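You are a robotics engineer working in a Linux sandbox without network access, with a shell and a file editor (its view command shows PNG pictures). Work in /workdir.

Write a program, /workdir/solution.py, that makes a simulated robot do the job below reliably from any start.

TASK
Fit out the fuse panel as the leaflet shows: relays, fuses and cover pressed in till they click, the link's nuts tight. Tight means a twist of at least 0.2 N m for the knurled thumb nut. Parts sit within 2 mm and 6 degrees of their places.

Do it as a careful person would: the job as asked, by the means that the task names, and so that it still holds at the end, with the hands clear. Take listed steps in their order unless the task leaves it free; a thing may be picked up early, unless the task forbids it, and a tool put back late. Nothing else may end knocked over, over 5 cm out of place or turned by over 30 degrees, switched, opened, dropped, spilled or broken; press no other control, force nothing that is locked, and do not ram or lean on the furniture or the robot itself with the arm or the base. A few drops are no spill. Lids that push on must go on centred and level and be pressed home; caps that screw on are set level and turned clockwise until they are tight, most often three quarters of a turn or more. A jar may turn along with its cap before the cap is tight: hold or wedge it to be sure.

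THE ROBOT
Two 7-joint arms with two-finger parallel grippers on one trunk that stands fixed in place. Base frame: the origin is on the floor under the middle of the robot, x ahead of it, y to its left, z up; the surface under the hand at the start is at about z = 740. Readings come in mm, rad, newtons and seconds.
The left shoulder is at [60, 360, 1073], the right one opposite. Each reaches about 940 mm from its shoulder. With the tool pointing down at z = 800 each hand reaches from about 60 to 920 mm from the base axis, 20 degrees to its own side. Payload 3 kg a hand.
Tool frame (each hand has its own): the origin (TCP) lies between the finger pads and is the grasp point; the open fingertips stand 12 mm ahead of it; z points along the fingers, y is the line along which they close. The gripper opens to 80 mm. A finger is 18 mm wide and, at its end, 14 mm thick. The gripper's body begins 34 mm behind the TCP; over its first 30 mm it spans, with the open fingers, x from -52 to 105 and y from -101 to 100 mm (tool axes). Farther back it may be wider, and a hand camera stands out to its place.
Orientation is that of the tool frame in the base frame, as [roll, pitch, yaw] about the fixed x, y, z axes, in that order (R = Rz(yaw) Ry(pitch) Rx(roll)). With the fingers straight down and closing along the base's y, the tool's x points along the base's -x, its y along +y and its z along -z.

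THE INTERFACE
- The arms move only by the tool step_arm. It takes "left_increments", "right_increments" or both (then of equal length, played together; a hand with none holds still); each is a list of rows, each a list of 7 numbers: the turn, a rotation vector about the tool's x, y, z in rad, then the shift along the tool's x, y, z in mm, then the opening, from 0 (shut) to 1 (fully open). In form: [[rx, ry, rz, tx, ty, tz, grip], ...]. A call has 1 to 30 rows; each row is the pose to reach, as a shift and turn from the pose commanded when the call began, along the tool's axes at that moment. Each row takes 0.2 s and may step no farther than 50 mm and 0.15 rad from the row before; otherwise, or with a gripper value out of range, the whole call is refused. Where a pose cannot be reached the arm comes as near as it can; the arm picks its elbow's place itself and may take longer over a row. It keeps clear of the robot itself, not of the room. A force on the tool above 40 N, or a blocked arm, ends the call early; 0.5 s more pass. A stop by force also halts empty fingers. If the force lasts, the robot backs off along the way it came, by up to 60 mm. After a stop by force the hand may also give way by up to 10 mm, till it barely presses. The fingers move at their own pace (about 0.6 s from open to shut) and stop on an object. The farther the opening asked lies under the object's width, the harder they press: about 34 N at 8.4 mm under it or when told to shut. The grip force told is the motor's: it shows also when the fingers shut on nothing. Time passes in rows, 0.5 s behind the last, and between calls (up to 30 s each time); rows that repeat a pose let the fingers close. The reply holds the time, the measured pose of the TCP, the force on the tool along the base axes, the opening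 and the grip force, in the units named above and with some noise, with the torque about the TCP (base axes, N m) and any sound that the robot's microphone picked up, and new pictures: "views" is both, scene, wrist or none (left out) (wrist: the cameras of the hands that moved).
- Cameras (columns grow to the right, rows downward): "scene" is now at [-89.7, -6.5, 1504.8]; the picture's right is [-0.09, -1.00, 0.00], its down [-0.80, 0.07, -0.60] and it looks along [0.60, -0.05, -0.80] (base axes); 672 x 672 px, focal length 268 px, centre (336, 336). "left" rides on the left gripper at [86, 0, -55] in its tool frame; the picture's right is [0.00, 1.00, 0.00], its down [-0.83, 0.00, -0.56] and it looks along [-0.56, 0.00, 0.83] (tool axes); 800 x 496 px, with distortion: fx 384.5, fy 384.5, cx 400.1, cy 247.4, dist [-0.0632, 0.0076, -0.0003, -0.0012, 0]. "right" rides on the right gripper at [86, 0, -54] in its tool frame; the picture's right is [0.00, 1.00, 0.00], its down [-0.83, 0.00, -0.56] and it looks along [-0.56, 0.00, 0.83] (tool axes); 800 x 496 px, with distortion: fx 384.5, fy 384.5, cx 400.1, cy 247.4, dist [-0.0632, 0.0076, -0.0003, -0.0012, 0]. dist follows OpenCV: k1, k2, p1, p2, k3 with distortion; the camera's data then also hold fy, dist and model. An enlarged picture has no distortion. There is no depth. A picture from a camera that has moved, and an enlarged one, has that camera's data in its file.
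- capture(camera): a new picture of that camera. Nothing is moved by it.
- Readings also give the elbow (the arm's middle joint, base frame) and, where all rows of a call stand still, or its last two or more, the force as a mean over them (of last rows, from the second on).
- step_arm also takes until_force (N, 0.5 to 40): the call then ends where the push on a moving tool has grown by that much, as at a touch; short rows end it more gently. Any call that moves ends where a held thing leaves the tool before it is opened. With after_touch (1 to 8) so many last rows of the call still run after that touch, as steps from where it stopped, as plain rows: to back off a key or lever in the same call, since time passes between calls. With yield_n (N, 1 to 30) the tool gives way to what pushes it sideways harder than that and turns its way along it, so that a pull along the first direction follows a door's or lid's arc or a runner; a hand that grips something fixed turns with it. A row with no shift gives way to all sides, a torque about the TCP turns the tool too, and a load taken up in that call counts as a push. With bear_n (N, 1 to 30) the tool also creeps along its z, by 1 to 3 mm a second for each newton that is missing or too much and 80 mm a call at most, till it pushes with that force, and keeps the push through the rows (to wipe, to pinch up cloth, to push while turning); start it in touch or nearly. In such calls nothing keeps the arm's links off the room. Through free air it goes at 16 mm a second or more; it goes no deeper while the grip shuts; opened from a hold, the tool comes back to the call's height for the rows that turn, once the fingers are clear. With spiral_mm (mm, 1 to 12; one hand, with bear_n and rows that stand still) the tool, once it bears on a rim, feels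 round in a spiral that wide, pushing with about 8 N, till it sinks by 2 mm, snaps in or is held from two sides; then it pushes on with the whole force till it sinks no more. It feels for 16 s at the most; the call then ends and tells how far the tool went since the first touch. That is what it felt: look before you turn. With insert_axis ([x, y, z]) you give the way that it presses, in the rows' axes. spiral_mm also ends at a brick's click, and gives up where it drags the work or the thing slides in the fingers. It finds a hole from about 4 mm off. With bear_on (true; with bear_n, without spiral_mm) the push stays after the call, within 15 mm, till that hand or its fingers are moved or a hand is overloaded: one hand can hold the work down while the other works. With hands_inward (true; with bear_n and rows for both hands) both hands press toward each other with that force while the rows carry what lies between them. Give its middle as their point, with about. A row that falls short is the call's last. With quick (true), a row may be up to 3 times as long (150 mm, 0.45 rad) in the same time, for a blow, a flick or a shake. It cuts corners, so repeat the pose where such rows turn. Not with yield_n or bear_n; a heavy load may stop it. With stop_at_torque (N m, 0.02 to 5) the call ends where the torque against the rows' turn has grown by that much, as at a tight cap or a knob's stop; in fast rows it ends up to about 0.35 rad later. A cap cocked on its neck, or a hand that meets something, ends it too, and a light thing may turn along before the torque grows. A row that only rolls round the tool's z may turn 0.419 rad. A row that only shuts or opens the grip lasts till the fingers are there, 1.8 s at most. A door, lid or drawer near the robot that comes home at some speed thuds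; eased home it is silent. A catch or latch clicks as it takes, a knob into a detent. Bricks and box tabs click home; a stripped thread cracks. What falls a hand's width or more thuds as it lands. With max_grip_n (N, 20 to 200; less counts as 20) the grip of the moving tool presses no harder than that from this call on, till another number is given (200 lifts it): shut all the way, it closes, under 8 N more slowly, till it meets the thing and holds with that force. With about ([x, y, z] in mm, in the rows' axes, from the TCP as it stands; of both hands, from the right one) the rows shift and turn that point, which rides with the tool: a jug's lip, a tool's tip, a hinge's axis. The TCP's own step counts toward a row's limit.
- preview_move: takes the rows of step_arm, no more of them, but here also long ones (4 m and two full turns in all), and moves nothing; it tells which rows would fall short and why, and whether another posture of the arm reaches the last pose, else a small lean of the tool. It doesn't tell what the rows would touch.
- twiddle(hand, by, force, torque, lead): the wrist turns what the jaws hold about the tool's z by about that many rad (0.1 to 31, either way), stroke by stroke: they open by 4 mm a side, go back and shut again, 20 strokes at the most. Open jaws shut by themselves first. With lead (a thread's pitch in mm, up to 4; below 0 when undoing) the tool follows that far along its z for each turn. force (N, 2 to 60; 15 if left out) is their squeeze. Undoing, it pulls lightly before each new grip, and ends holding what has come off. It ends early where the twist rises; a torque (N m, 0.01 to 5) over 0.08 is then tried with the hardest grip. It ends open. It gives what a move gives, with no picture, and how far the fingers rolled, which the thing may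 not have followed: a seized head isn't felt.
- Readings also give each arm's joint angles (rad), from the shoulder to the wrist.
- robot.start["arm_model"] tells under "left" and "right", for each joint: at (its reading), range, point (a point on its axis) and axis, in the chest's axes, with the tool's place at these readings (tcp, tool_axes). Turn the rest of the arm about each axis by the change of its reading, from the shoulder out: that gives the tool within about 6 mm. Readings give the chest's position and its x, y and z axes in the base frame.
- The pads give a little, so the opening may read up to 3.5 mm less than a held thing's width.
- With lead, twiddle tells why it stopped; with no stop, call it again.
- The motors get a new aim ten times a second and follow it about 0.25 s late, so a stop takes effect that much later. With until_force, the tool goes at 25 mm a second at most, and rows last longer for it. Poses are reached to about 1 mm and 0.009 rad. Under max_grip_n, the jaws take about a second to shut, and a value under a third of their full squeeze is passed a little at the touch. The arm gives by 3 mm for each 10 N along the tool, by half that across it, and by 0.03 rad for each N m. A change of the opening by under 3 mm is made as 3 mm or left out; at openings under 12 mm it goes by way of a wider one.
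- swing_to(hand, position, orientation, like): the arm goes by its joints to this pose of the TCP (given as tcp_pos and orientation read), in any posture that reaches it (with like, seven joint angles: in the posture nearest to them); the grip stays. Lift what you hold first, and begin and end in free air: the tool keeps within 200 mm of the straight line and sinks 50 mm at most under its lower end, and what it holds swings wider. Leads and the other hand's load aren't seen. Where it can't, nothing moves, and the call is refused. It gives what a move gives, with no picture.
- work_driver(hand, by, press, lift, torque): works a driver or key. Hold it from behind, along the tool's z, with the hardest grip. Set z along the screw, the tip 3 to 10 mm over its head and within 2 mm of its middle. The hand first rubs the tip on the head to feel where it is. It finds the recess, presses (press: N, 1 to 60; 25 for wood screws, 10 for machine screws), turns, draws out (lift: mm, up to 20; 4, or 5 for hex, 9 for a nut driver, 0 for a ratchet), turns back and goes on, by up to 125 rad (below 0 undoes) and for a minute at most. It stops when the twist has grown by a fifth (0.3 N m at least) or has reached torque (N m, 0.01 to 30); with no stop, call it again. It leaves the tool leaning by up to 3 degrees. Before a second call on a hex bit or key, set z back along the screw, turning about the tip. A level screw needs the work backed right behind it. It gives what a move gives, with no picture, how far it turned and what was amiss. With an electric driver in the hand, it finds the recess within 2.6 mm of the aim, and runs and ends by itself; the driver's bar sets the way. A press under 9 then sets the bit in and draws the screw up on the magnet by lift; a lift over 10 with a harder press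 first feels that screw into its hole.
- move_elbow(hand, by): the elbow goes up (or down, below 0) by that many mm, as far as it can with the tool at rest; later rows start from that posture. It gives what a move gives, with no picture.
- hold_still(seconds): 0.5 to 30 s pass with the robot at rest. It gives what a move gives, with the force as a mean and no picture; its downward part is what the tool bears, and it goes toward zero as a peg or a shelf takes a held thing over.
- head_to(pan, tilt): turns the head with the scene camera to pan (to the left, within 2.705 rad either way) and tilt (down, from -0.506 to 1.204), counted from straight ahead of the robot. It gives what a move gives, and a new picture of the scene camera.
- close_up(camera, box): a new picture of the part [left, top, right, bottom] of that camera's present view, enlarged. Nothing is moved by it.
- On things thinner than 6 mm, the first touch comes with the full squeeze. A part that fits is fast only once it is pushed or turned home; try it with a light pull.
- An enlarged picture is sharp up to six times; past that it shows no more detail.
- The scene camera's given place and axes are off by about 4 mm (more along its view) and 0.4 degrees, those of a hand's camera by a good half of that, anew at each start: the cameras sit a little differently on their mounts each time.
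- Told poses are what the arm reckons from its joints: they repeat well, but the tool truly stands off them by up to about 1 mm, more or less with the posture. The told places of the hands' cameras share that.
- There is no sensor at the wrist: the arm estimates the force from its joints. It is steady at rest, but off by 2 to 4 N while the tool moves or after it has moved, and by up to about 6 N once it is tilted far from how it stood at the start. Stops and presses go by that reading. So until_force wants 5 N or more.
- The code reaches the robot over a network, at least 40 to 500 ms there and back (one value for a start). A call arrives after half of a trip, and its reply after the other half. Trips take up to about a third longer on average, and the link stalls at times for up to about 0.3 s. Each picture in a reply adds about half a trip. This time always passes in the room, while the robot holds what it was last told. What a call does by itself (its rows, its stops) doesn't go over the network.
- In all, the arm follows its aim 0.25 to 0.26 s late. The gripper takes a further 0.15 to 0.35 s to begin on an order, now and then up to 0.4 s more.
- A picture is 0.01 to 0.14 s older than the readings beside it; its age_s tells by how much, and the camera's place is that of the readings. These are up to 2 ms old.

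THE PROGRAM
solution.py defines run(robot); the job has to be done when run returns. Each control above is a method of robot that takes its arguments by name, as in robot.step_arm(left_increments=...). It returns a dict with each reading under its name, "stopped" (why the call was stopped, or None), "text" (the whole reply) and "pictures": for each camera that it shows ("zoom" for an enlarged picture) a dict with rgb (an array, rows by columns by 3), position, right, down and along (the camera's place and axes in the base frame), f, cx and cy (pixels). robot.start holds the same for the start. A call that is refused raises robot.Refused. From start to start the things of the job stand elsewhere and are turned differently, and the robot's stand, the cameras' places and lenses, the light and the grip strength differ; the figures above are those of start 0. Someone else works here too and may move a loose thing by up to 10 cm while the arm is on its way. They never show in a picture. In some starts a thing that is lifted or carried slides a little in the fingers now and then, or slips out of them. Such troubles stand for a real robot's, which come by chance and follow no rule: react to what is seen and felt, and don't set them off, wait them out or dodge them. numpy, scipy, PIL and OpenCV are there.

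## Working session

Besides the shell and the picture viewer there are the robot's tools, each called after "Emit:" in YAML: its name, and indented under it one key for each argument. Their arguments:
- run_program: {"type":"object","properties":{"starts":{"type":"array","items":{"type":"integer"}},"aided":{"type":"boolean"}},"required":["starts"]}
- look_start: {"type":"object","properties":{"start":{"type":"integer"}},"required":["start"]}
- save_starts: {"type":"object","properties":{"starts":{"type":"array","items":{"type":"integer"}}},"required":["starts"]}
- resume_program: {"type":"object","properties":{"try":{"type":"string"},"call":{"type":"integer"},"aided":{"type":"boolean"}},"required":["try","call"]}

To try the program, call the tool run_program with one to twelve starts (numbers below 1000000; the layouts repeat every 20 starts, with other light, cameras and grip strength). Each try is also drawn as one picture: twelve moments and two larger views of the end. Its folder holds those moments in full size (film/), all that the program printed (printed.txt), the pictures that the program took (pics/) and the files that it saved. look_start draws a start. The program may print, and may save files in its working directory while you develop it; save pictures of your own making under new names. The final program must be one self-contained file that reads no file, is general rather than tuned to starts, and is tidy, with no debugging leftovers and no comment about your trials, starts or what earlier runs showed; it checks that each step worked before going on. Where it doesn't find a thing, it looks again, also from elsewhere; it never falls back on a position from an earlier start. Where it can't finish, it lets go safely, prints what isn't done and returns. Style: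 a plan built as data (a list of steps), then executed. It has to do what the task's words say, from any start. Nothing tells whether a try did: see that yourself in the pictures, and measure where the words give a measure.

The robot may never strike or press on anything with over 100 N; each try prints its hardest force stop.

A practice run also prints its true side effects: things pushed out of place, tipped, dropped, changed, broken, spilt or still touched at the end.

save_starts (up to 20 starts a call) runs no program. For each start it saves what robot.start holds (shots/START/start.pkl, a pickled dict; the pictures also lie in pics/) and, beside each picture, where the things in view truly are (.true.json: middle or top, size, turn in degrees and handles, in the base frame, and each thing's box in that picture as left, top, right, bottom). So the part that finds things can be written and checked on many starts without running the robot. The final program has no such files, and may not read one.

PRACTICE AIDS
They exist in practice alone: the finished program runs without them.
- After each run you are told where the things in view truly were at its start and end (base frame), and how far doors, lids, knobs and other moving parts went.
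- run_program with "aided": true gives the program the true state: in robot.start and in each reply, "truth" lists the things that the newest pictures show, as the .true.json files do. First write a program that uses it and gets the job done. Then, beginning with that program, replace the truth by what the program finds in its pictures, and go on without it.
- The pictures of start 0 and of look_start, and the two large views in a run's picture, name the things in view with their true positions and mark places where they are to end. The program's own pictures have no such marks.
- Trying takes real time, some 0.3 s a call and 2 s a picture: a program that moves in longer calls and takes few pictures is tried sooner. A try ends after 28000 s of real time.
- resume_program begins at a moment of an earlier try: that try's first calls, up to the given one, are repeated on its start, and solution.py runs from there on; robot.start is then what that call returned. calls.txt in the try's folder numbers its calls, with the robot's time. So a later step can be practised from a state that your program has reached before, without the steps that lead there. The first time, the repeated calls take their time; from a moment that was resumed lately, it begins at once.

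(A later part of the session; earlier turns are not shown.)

Emit:
run_program:
  starts: [120,121,122,123,124,125,126,127,128,129]
  aided: false

```text
start 120: the program ran to its end; ended at 1343 s after 561 calls; force stops 3, the hardest at 40 N; side effects: none; picture: runs/028_start120/film.png
truly, at the start (base frame, mm): copper battery link middle [517.0, -288.0, 752.0], turned -106.0 degrees; black plug-in relay middle [742.0, 29.0, 752.0], turned 131.0 degrees; blue plug-in relay middle [505.0, 129.0, 758.0], turned -51.0 degrees; grey plug-in relay middle [716.0, 177.0, 758.0], turned -164.0 degrees; green blade fuse middle [642.0, 65.0, 750.0], turned -95.0 degrees; yellow blade fuse middle [498.0, 194.0, 750.0], turned 180.0 degrees; red blade fuse middle [620.0, 203.0, 764.0], turned -90.0 degrees; yellow blade fuse middle [656.0, 130.0, 750.0], turned 63.0 degrees; orange blade fuse middle [550.0, 153.0, 764.0], turned -90.0 degrees; green blade fuse middle [643.0, 235.0, 750.0], turned 101.0 degrees; knurled thumb nut middle [494.0, -423.0, 757.0], turned -173.0 degrees; knurled thumb nut middle [591.0, -319.0, 757.0], turned 115.0 degrees; clear fuse cover middle [689.0, -405.0, 761.0], turned -53.0 degrees; fuse rack board middle [610.0, 153.0, 750.0], turned -90.0 degrees; fuse panel plate middle [630.0, -90.0, 755.0], turned -90.0 degrees; blue workshop t-shirt middle [778.0, 407.0, 784.0], its own corners (two of the hem, then the upper outer ends) [[872.0, 416.0, 744.0], [768.0, 388.0, 742.0], [859.0, 536.0, 752.0], [847.0, 348.0, 741.0]], the middle of its top edge [668.0, 440.0, 744.0], 12% lying open
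truly, at the end (base frame, mm): copper battery link middle [629.0, -180.0, 767.0], turned 90.0 degrees; black plug-in relay middle [678.0, -8.0, 768.0], turned -90.0 degrees; blue plug-in relay middle [677.0, -56.0, 768.0], turned 90.0 degrees; grey plug-in relay middle [677.0, -104.0, 768.0], turned 90.0 degrees; green blade fuse middle [602.0, 4.0, 766.0], turned 90.0 degrees; yellow blade fuse middle [602.0, -20.0, 766.0], turned 90.0 degrees; red blade fuse middle [602.0, -44.0, 766.0], turned -90.0 degrees; yellow blade fuse middle [602.0, -68.0, 766.0], turned -90.0 degrees; orange blade fuse middle [601.0, -92.0, 767.0], turned -90.0 degrees; green blade fuse middle [602.0, -116.0, 766.0], turned -90.0 degrees; knurled thumb nut middle [599.0, -180.0, 775.0], turned -51.0 degrees; knurled thumb nut middle [659.0, -180.0, 775.0], turned -48.0 degrees; clear fuse cover middle [602.0, -56.0, 774.0], turned -90.0 degrees
The panel is fitted out.

start 121: the program ran to its end; ended at 1419 s after 556 calls; force stops 0; side effects: none; picture: runs/028_start121/film.png
truly, at the start (base frame, mm): copper battery link middle [567.0, -443.0, 752.0], turned 171.0 degrees; black plug-in relay middle [794.0, 53.0, 752.0], turned 100.0 degrees; blue plug-in relay middle [688.0, 110.0, 758.0], turned 4.0 degrees; grey plug-in relay middle [792.0, 116.0, 752.0], turned 26.0 degrees; green blade fuse middle [695.0, 154.0, 750.0], turned 105.0 degrees; yellow blade fuse middle [557.0, 196.0, 750.0], turned 163.0 degrees; red blade fuse middle [653.0, 225.0, 764.0], turned -86.0 degrees; yellow blade fuse middle [572.0, 144.0, 750.0], turned -163.0 degrees; orange blade fuse middle [586.0, 170.0, 764.0], turned -86.0 degrees; green blade fuse middle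 [605.0, 96.0, 750.0], turned -81.0 degrees; knurled thumb nut middle [543.0, -271.0, 751.0], turned 49.0 degrees; knurled thumb nut middle [664.0, -225.0, 755.0], turned -31.0 degrees; clear fuse cover middle [791.0, -389.0, 759.0], turned -78.0 degrees; fuse rack board middle [646.0, 174.0, 750.0], turned -86.0 degrees; link parts board middle [660.0, -345.0, 743.0], turned -90.0 degrees; fuse panel plate middle [680.0, -90.0, 755.0], turned -90.0 degrees
truly, at the end (base frame, mm): copper battery link middle [677.0, -177.0, 767.0], turned 89.0 degrees; black plug-in relay middle [727.0, -7.0, 768.0], turned 89.0 degrees; blue plug-in relay middle [727.0, -55.0, 768.0], turned 89.0 degrees; grey plug-in relay middle [726.0, -103.0, 768.0], turned 89.0 degrees; green blade fuse middle [650.0, -113.0, 766.0], turned 89.0 degrees; yellow blade fuse middle [651.0, -65.0, 766.0], turned 89.0 degrees; red blade fuse middle [651.0, -41.0, 766.0], turned -91.0 degrees; yellow blade fuse middle [651.0, -17.0, 767.0], turned 89.0 degrees; orange blade fuse middle [650.0, -89.0, 766.0], turned -91.0 degrees; green blade fuse middle [652.0, 7.0, 766.0], turned 89.0 degrees; knurled thumb nut middle [707.0, -178.0, 775.0], turned 24.0 degrees; knurled thumb nut middle [647.0, -177.0, 775.0], turned -74.0 degrees; clear fuse cover middle [651.0, -53.0, 774.0], turned -91.0 degrees
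The panel is fitted out.

start 122: the program ran to its end; ended at 1372 s after 549 calls; force stops 0; side effects: none; picture: runs/028_start122/film.png
truly, at the start (base frame, mm): copper battery link middle [483.0, -285.0, 752.0], turned -116.0 degrees; black plug-in relay middle [692.0, 188.0, 752.0], turned 112.0 degrees; blue plug-in relay middle [622.0, 262.0, 753.0], turned -48.0 degrees; grey plug-in relay middle [692.0, 27.0, 752.0], turned 79.0 degrees; green blade fuse middle [571.0, 64.0, 750.0], turned -90.0 degrees; yellow blade fuse middle [448.0, 236.0, 750.0], turned 169.0 degrees; red blade fuse middle [570.0, 203.0, 764.0], turned -90.0 degrees; yellow blade fuse middle [560.0, 125.0, 750.0], turned 4.0 degrees; orange blade fuse middle [515.0, 235.0, 750.0], turned 94.0 degrees; green blade fuse middle [511.0, 77.0, 750.0], turned -97.0 degrees; knurled thumb nut middle [456.0, -400.0, 757.0], turned -110.0 degrees; knurled thumb nut middle [574.0, -401.0, 757.0], turned 62.0 degrees; clear fuse cover middle [638.0, -294.0, 761.0], turned 172.0 degrees; link parts board middle [564.0, -364.0, 743.0], turned -88.0 degrees; fuse rack board middle [560.0, 153.0, 750.0], turned -90.0 degrees; fuse panel plate middle [580.0, -90.0, 755.0], turned -90.0 degrees
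truly, at the end (base frame, mm): copper battery link middle [577.0, -179.0, 767.0], turned 90.0 degrees; black plug-in relay middle [625.0, -6.0, 768.0], turned -90.0 degrees; blue plug-in relay middle [625.0, -54.0, 768.0], turned 90.0 degrees; grey plug-in relay middle [625.0, -102.0, 768.0], turned -90.0 degrees; green blade fuse middle [550.0, 6.0, 766.0], turned -90.0 degrees; yellow blade fuse middle [549.0, -18.0, 766.0], turned -90.0 degrees; red blade fuse middle [549.0, -42.0, 766.0], turned -90.0 degrees; yellow blade fuse middle [549.0, -66.0, 766.0], turned -90.0 degrees; orange blade fuse middle [549.0, -90.0, 766.0], turned -90.0 degrees; green blade fuse middle [549.0, -114.0, 766.0], turned 90.0 degrees; knurled thumb nut middle [607.0, -178.0, 775.0], turned -170.0 degrees; knurled thumb nut middle [547.0, -178.0, 775.0], turned 48.0 degrees; clear fuse cover middle [549.0, -54.0, 774.0], turned -90.0 degrees
The panel is fitted out.

start 123: the program ran to its end; ended at 1347 s after 589 calls; force stops 1, the hardest at 40 N; side effects: none; picture: runs/028_start123/film.png
truly, at the start (base frame, mm): copper battery link middle [546.0, -333.0, 752.0], turned -147.0 degrees; black plug-in relay middle [789.0, 162.0, 752.0], turned 91.0 degrees; blue plug-in relay middle [543.0, 74.0, 758.0], turned 17.0 degrees; grey plug-in relay middle [751.0, 110.0, 752.0], turned -13.0 degrees; green blade fuse middle [547.0, 253.0, 747.0], turned 90.0 degrees; yellow blade fuse middle [473.0, 233.0, 744.0], turned 30.0 degrees; red blade fuse middle [620.0, 203.0, 764.0], turned -90.0 degrees; yellow blade fuse middle [503.0, 138.0, 750.0], turned -174.0 degrees; orange blade fuse middle [550.0, 153.0, 764.0], turned -90.0 degrees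; green blade fuse middle [624.0, 262.0, 744.0], turned 106.0 degrees; knurled thumb nut middle [638.0, -245.0, 751.0], turned -23.0 degrees; knurled thumb nut middle [524.0, -438.0, 751.0], turned -91.0 degrees; clear fuse cover middle [797.0, -398.0, 759.0], turned 132.0 degrees; link parts board middle [648.0, -347.0, 743.0], turned -89.0 degrees; fuse rack board middle [610.0, 153.0, 750.0], turned -90.0 degrees; fuse panel plate middle [630.0, -90.0, 755.0], turned -90.0 degrees
truly, at the end (base frame, mm): copper battery link middle [627.0, -177.0, 767.0], turned 89.0 degrees; black plug-in relay middle [677.0, -7.0, 768.0], turned 89.0 degrees; blue plug-in relay middle [676.0, -55.0, 768.0], turned -91.0 degrees; grey plug-in relay middle [676.0, -103.0, 768.0], turned -91.0 degrees; green blade fuse middle [600.0, -114.0, 766.0], turned 89.0 degrees; yellow blade fuse middle [600.0, -66.0, 767.0], turned -91.0 degrees; red blade fuse middle [600.0, -42.0, 767.0], turned -91.0 degrees; yellow blade fuse middle [601.0, -18.0, 766.0], turned 89.0 degrees; orange blade fuse middle [600.0, -90.0, 767.0], turned -91.0 degrees; green blade fuse middle [601.0, 6.0, 766.0], turned 89.0 degrees; knurled thumb nut middle [657.0, -178.0, 775.0], turned -156.0 degrees; knurled thumb nut middle [597.0, -178.0, 775.0], turned -92.0 degrees; clear fuse cover middle [601.0, -54.0, 774.0], turned -91.0 degrees
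The panel is fitted out.

start 124: the program ran to its end; ended at 1388 s after 583 calls; force stops 0; side effects: none; picture: runs/028_start124/film.png
truly, at the start (base frame, mm): copper battery link middle [477.0, -398.0, 752.0], turned -14.0 degrees; black plug-in relay middle [578.0, 6.0, 755.0], turned 85.0 degrees; blue plug-in relay middle [610.0, 204.0, 755.0], turned -107.0 degrees; grey plug-in relay middle [705.0, 115.0, 752.0], turned -161.0 degrees; green blade fuse middle [520.0, 31.0, 750.0], turned -138.0 degrees; yellow blade fuse middle [397.0, 187.0, 750.0], turned 174.0 degrees; red blade fuse middle [520.0, 153.0, 764.0], turned -90.0 degrees; yellow blade fuse middle [411.0, 35.0, 750.0], turned 174.0 degrees; orange blade fuse middle [450.0, 103.0, 764.0], turned -90.0 degrees; green blade fuse middle [453.0, 16.0, 750.0], turned -90.0 degrees; knurled thumb nut middle [421.0, -456.0, 757.0], turned 76.0 degrees; knurled thumb nut middle [393.0, -246.0, 751.0], turned 170.0 degrees; clear fuse cover middle [608.0, -441.0, 760.0], turned 20.0 degrees; link parts board middle [494.0, -405.0, 743.0], turned -95.0 degrees; fuse panel plate middle [530.0, -140.0, 755.0], turned -90.0 degrees; fuse rack board middle [510.0, 103.0, 750.0], turned -90.0 degrees
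truly, at the end (base frame, mm): copper battery link middle [527.0, -228.0, 767.0], turned -90.0 degrees; black plug-in relay middle [577.0, -57.0, 768.0], turned 90.0 degrees; blue plug-in relay middle [577.0, -105.0, 768.0], turned -90.0 degrees; grey plug-in relay middle [576.0, -153.0, 768.0], turned 90.0 degrees; green blade fuse middle [502.0, -44.0, 766.0], turned 90.0 degrees; yellow blade fuse middle [502.0, -68.0, 766.0], turned -90.0 degrees; red blade fuse middle [501.0, -92.0, 767.0], turned -90.0 degrees; yellow blade fuse middle [501.0, -116.0, 766.0], turned 90.0 degrees; orange blade fuse middle [501.0, -140.0, 766.0], turned -90.0 degrees; green blade fuse middle [501.0, -164.0, 766.0], turned 90.0 degrees; knurled thumb nut middle [558.0, -229.0, 775.0], turned -36.0 degrees; knurled thumb nut middle [498.0, -228.0, 775.0], turned 90.0 degrees; clear fuse cover middle [501.0, -104.0, 774.0], turned -90.0 degrees
black relay at (48, 84) on the panel: the black relay or its surroundings have been moved
The panel is fitted out.

start 125: the program ran to its end; ended at 1525 s after 619 calls; force stops 2, the hardest at 40 N; side effects: none; picture: runs/028_start125/film.png
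truly, at the start (base frame, mm): copper battery link middle [591.0, -307.0, 752.0], turned -9.0 degrees; black plug-in relay middle [856.0, 109.0, 752.0], turned 72.0 degrees; blue plug-in relay middle [631.0, 260.0, 752.0], turned 75.0 degrees; grey plug-in relay middle [884.0, 178.0, 752.0], turned 70.0 degrees; green blade fuse middle [721.0, 63.0, 746.0], turned -90.0 degrees; yellow blade fuse middle [607.0, 207.0, 750.0], turned 166.0 degrees; red blade fuse middle [720.0, 203.0, 764.0], turned -90.0 degrees; yellow blade fuse middle [697.0, 124.0, 750.0], turned -166.0 degrees; orange blade fuse middle [650.0, 153.0, 764.0], turned -90.0 degrees; green blade fuse middle [763.0, 57.0, 748.0], turned -90.0 degrees; knurled thumb nut middle [645.0, -371.0, 757.0], turned 82.0 degrees; knurled thumb nut middle [590.0, -425.0, 757.0], turned -77.0 degrees; clear fuse cover middle [814.0, -404.0, 760.0], turned 15.0 degrees; fuse rack board middle [710.0, 153.0, 750.0], turned -90.0 degrees; link parts board middle [689.0, -364.0, 743.0], turned -81.0 degrees; fuse panel plate middle [730.0, -90.0, 755.0], turned -90.0 degrees
truly, at the end (base frame, mm): copper battery link middle [728.0, -178.0, 767.0], turned -90.0 degrees; black plug-in relay middle [777.0, -6.0, 768.0], turned 90.0 degrees; blue plug-in relay middle [777.0, -54.0, 768.0], turned -90.0 degrees; grey plug-in relay middle [777.0, -102.0, 768.0], turned 90.0 degrees; green blade fuse middle [702.0, 6.0, 766.0], turned 90.0 degrees; yellow blade fuse middle [702.0, -18.0, 766.0], turned 90.0 degrees; red blade fuse middle [701.0, -42.0, 767.0], turned -90.0 degrees; yellow blade fuse middle [702.0, -66.0, 766.0], turned 90.0 degrees; orange blade fuse middle [701.0, -90.0, 766.0], turned -90.0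 degrees; green blade fuse middle [701.0, -114.0, 766.0], turned 90.0 degrees; knurled thumb nut middle [759.0, -178.0, 775.0], turned -81.0 degrees; knurled thumb nut middle [699.0, -178.0, 775.0], turned -178.0 degrees; clear fuse cover middle [701.0, -54.0, 774.0], turned -90.0 degrees
green fuse at (-28, 96) on the panel: the right hand did not get hold of the green fuse
yellow fuse at (-28, 24) on the panel: there is no way to grip the yellow fuse
black thumb nut at (-30, -88) on the panel: the black thumb nut has slid in the fingers
The panel is fitted out.

start 126: the program ran to its end; ended at 1354 s after 598 calls; force stops 1, the hardest at 40 N; side effects: none; picture: runs/028_start126/film.png
truly, at the start (base frame, mm): copper battery link middle [524.0, -471.0, 752.0], turned 163.0 degrees; black plug-in relay middle [688.0, -57.0, 766.0], turned -90.0 degrees; blue plug-in relay middle [490.0, -56.0, 755.0], turned -1.0 degrees; grey plug-in relay middle [777.0, 6.0, 752.0], turned 66.0 degrees; green blade fuse middle [534.0, 104.0, 747.0], turned 90.0 degrees; yellow blade fuse middle [513.0, 50.0, 750.0], turned 84.0 degrees; red blade fuse middle [620.0, 53.0, 764.0], turned -90.0 degrees; yellow blade fuse middle [620.0, -47.0, 764.0], turned -90.0 degrees; orange blade fuse middle [508.0, 14.0, 750.0], turned 160.0 degrees; green blade fuse middle [641.0, -87.0, 746.0], turned -88.0 degrees; knurled thumb nut middle [580.0, -373.0, 756.0], turned 174.0 degrees; knurled thumb nut middle [462.0, -581.0, 751.0], turned 84.0 degrees; clear fuse cover middle [728.0, -538.0, 760.0], turned -172.0 degrees; link parts board middle [610.0, -495.0, 743.0], turned -90.0 degrees; fuse panel plate middle [630.0, -240.0, 755.0], turned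 -90.0 degrees; fuse rack board middle [610.0, 3.0, 750.0], turned -90.0 degrees
truly, at the end (base frame, mm): copper battery link middle [628.0, -329.0, 767.0], turned 89.0 degrees; black plug-in relay middle [678.0, -158.0, 768.0], turned -91.0 degrees; blue plug-in relay middle [677.0, -206.0, 768.0], turned 89.0 degrees; grey plug-in relay middle [676.0, -254.0, 768.0], turned 89.0 degrees; green blade fuse middle [602.0, -145.0, 766.0], turned 89.0 degrees; yellow blade fuse middle [601.0, -217.0, 766.0], turned 89.0 degrees; red blade fuse middle [602.0, -193.0, 767.0], turned -91.0 degrees; yellow blade fuse middle [602.0, -169.0, 766.0], turned -91.0 degrees; orange blade fuse middle [601.0, -241.0, 766.0], turned 89.0 degrees; green blade fuse middle [601.0, -265.0, 766.0], turned 89.0 degrees; knurled thumb nut middle [658.0, -330.0, 775.0], turned -1.0 degrees; knurled thumb nut middle [598.0, -329.0, 775.0], turned -135.0 degrees; clear fuse cover middle [601.0, -205.0, 774.0], turned -91.0 degrees
The panel is fitted out.

start 127: the program ran to its end; ended at 1194 s after 514 calls; force stops 2, the hardest at 40 N; side effects: none; picture: runs/028_start127/film.png
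truly, at the start (base frame, mm): copper battery link middle [735.0, -283.0, 752.0], turned 140.0 degrees; black plug-in relay middle [851.0, 74.0, 752.0], turned -31.0 degrees; blue plug-in relay middle [782.0, 201.0, 766.0], turned -92.0 degrees; grey plug-in relay middle [853.0, 192.0, 752.0], turned 64.0 degrees; green blade fuse middle [632.0, 60.0, 750.0], turned -92.0 degrees; yellow blade fuse middle [644.0, 196.0, 764.0], turned -92.0 degrees; red blade fuse middle [714.0, 193.0, 764.0], turned -92.0 degrees; yellow blade fuse middle [742.0, 86.0, 750.0], turned 75.0 degrees; orange blade fuse middle [603.0, 200.0, 750.0], turned 172.0 degrees; green blade fuse middle [624.0, 120.0, 750.0], turned -82.0 degrees; knurled thumb nut middle [599.0, -307.0, 757.0], turned -105.0 degrees; knurled thumb nut middle [637.0, -384.0, 757.0], turned 80.0 degrees; clear fuse cover middle [774.0, -406.0, 761.0], turned -106.0 degrees; link parts board middle [704.0, -366.0, 743.0], turned -81.0 degrees; fuse rack board middle [702.0, 144.0, 750.0], turned -92.0 degrees; blue workshop t-shirt middle [878.0, 408.0, 784.0], its own corners (two of the hem, then the upper outer ends) [[972.0, 416.0, 744.0], [868.0, 389.0, 742.0], [958.0, 537.0, 752.0], [947.0, 348.0, 741.0]], the middle of its top edge [767.0, 440.0, 744.0], 12% lying open
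truly, at the end (base frame, mm): copper battery link middle [727.0, -177.0, 767.0], turned 89.0 degrees; black plug-in relay middle [777.0, -6.0, 768.0], turned -91.0 degrees; blue plug-in relay middle [776.0, -54.0, 768.0], turned -91.0 degrees; grey plug-in relay middle [775.0, -102.0, 768.0], turned 89.0 degrees; green blade fuse middle [700.0, -113.0, 766.0], turned 89.0 degrees; yellow blade fuse middle [701.0, -17.0, 767.0], turned -91.0 degrees; red blade fuse middle [701.0, -41.0, 767.0], turned -91.0 degrees; yellow blade fuse middle [700.0, -65.0, 766.0], turned 89.0 degrees; orange blade fuse middle [700.0, -89.0, 766.0], turned -91.0 degrees; green blade fuse middle [701.0, 7.0, 766.0], turned 89.0 degrees; knurled thumb nut middle [757.0, -178.0, 775.0], turned -92.0 degrees; knurled thumb nut middle [697.0, -177.0, 775.0], turned -143.0 degrees; clear fuse cover middle [700.0, -53.0, 774.0], turned -91.0 degrees
The panel is fitted out.

start 128: the program ran to its end; ended at 1517 s after 576 calls; force stops 1, the hardest at 40 N; side effects: none; picture: runs/028_start128/film.png
truly, at the start (base frame, mm): copper battery link middle [440.0, -354.0, 750.0], turned 14.0 degrees; black plug-in relay middle [682.0, 77.0, 754.0], turned 105.0 degrees; blue plug-in relay middle [427.0, 145.0, 753.0], turned 48.0 degrees; grey plug-in relay middle [703.0, 165.0, 752.0], turned -66.0 degrees; green blade fuse middle [604.0, 133.0, 750.0], turned -165.0 degrees; yellow blade fuse middle [491.0, 243.0, 749.0], turned 91.0 degrees; red blade fuse middle [570.0, 203.0, 764.0], turned -90.0 degrees; yellow blade fuse middle [562.0, 62.0, 750.0], turned -89.0 degrees; orange blade fuse middle [516.0, 175.0, 750.0], turned 178.0 degrees; green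 blade fuse middle [537.0, 104.0, 750.0], turned 63.0 degrees; knurled thumb nut middle [492.0, -415.0, 757.0], turned -118.0 degrees; knurled thumb nut middle [573.0, -403.0, 757.0], turned 137.0 degrees; clear fuse cover middle [693.0, -402.0, 759.0], turned 146.0 degrees; fuse rack board middle [560.0, 153.0, 750.0], turned -90.0 degrees; link parts board middle [560.0, -345.0, 743.0], turned -90.0 degrees; blue workshop t-shirt middle [728.0, 407.0, 784.0], its own corners (two of the hem, then the upper outer ends) [[822.0, 416.0, 744.0], [718.0, 388.0, 742.0], [809.0, 536.0, 752.0], [797.0, 348.0, 741.0]], the middle of its top edge [618.0, 440.0, 744.0], 12% lying open
truly, at the end (base frame, mm): copper battery link middle [577.0, -179.0, 767.0], turned -91.0 degrees; black plug-in relay middle [627.0, -7.0, 768.0], turned 89.0 degrees; blue plug-in relay middle [626.0, -55.0, 768.0], turned 89.0 degrees; grey plug-in relay middle [626.0, -103.0, 768.0], turned -91.0 degrees; green blade fuse middle [551.0, 6.0, 766.0], turned 89.0 degrees; yellow blade fuse middle [550.0, -66.0, 766.0], turned -91.0 degrees; red blade fuse middle [551.0, -42.0, 767.0], turned -91.0 degrees; yellow blade fuse middle [551.0, -18.0, 766.0], turned 89.0 degrees; orange blade fuse middle [549.0, -90.0, 766.0], turned 89.0 degrees; green blade fuse middle [550.0, -114.0, 766.0], turned 89.0 degrees; knurled thumb nut middle [547.0, -178.0, 775.0], turned -4.0 degrees; knurled thumb nut middle [607.0, -179.0, 775.0], turned 33.0 degrees; clear fuse cover middle [550.0, -54.0, 774.0], turned -91.0 degrees
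The panel is fitted out.

start 129: the program ran to its end; ended at 1375 s after 566 calls; force stops 3, the hardest at 40 N; side effects: none; picture: runs/028_start129/film.png
truly, at the start (base frame, mm): copper battery link middle [597.0, -279.0, 752.0], turned -4.0 degrees; black plug-in relay middle [841.0, 101.0, 753.0], turned -108.0 degrees; blue plug-in relay middle [788.0, 213.0, 766.0], turned -90.0 degrees; grey plug-in relay middle [846.0, 27.0, 752.0], turned 96.0 degrees; green blade fuse middle [743.0, 135.0, 750.0], turned -68.0 degrees; yellow blade fuse middle [650.0, 203.0, 764.0], turned -90.0 degrees; red blade fuse middle [720.0, 203.0, 764.0], turned -90.0 degrees; yellow blade fuse middle [641.0, 68.0, 751.0], turned -90.0 degrees; orange blade fuse middle [604.0, 146.0, 750.0], turned -171.0 degrees; green blade fuse middle [593.0, 104.0, 746.0], turned 180.0 degrees; knurled thumb nut middle [595.0, -416.0, 757.0], turned -65.0 degrees; knurled thumb nut middle [738.0, -224.0, 755.0], turned -28.0 degrees; clear fuse cover middle [838.0, -377.0, 759.0], turned 26.0 degrees; fuse rack board middle [710.0, 153.0, 750.0], turned -90.0 degrees; link parts board middle [700.0, -340.0, 743.0], turned -92.0 degrees; blue workshop t-shirt middle [878.0, 408.0, 784.0], its own corners (two of the hem, then the upper outer ends) [[972.0, 416.0, 744.0], [868.0, 389.0, 742.0], [958.0, 537.0, 752.0], [947.0, 348.0, 741.0]], the middle of its top edge [767.0, 440.0, 744.0], 12% lying open
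truly, at the end (base frame, mm): copper battery link middle [729.0, -178.0, 767.0], turned -90.0 degrees; black plug-in relay middle [777.0, -6.0, 768.0], turned 90.0 degrees; blue plug-in relay middle [777.0, -55.0, 769.0], turned -90.0 degrees; grey plug-in relay middle [777.0, -102.0, 768.0], turned 90.0 degrees; green blade fuse middle [702.0, 6.0, 766.0], turned -90.0 degrees; yellow blade fuse middle [702.0, -18.0, 767.0], turned -90.0 degrees; red blade fuse middle [701.0, -42.0, 767.0], turned -90.0 degrees; yellow blade fuse middle [701.0, -66.0, 766.0], turned 90.0 degrees; orange blade fuse middle [701.0, -90.0, 766.0], turned 90.0 degrees; green blade fuse middle [701.0, -114.0, 766.0], turned 90.0 degrees; knurled thumb nut middle [758.0, -178.0, 775.0], turned 50.0 degrees; knurled thumb nut middle [698.0, -178.0, 775.0], turned -162.0 degrees; clear fuse cover middle [701.0, -54.0, 774.0], turned -90.0 degrees
The panel is fitted out.
```

```bash
cd /workdir && cmp solution.py runs/028_start129/solution.py && cmp solution.py runs/027_start110/solution.py && echo same; grep -nE '^(import|from) ' solution.py; grep -ciE 'truth|open\(|pickle|imwrite|DEV' solution.py
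```

```text
same
7:import itertools
8:from collections import namedtuple
9:from contextlib import suppress
10:from functools import cached_property, lru_cache
12:import cv2
13:import numpy as np
14:from scipy.spatial.transform import Rotation
0
```

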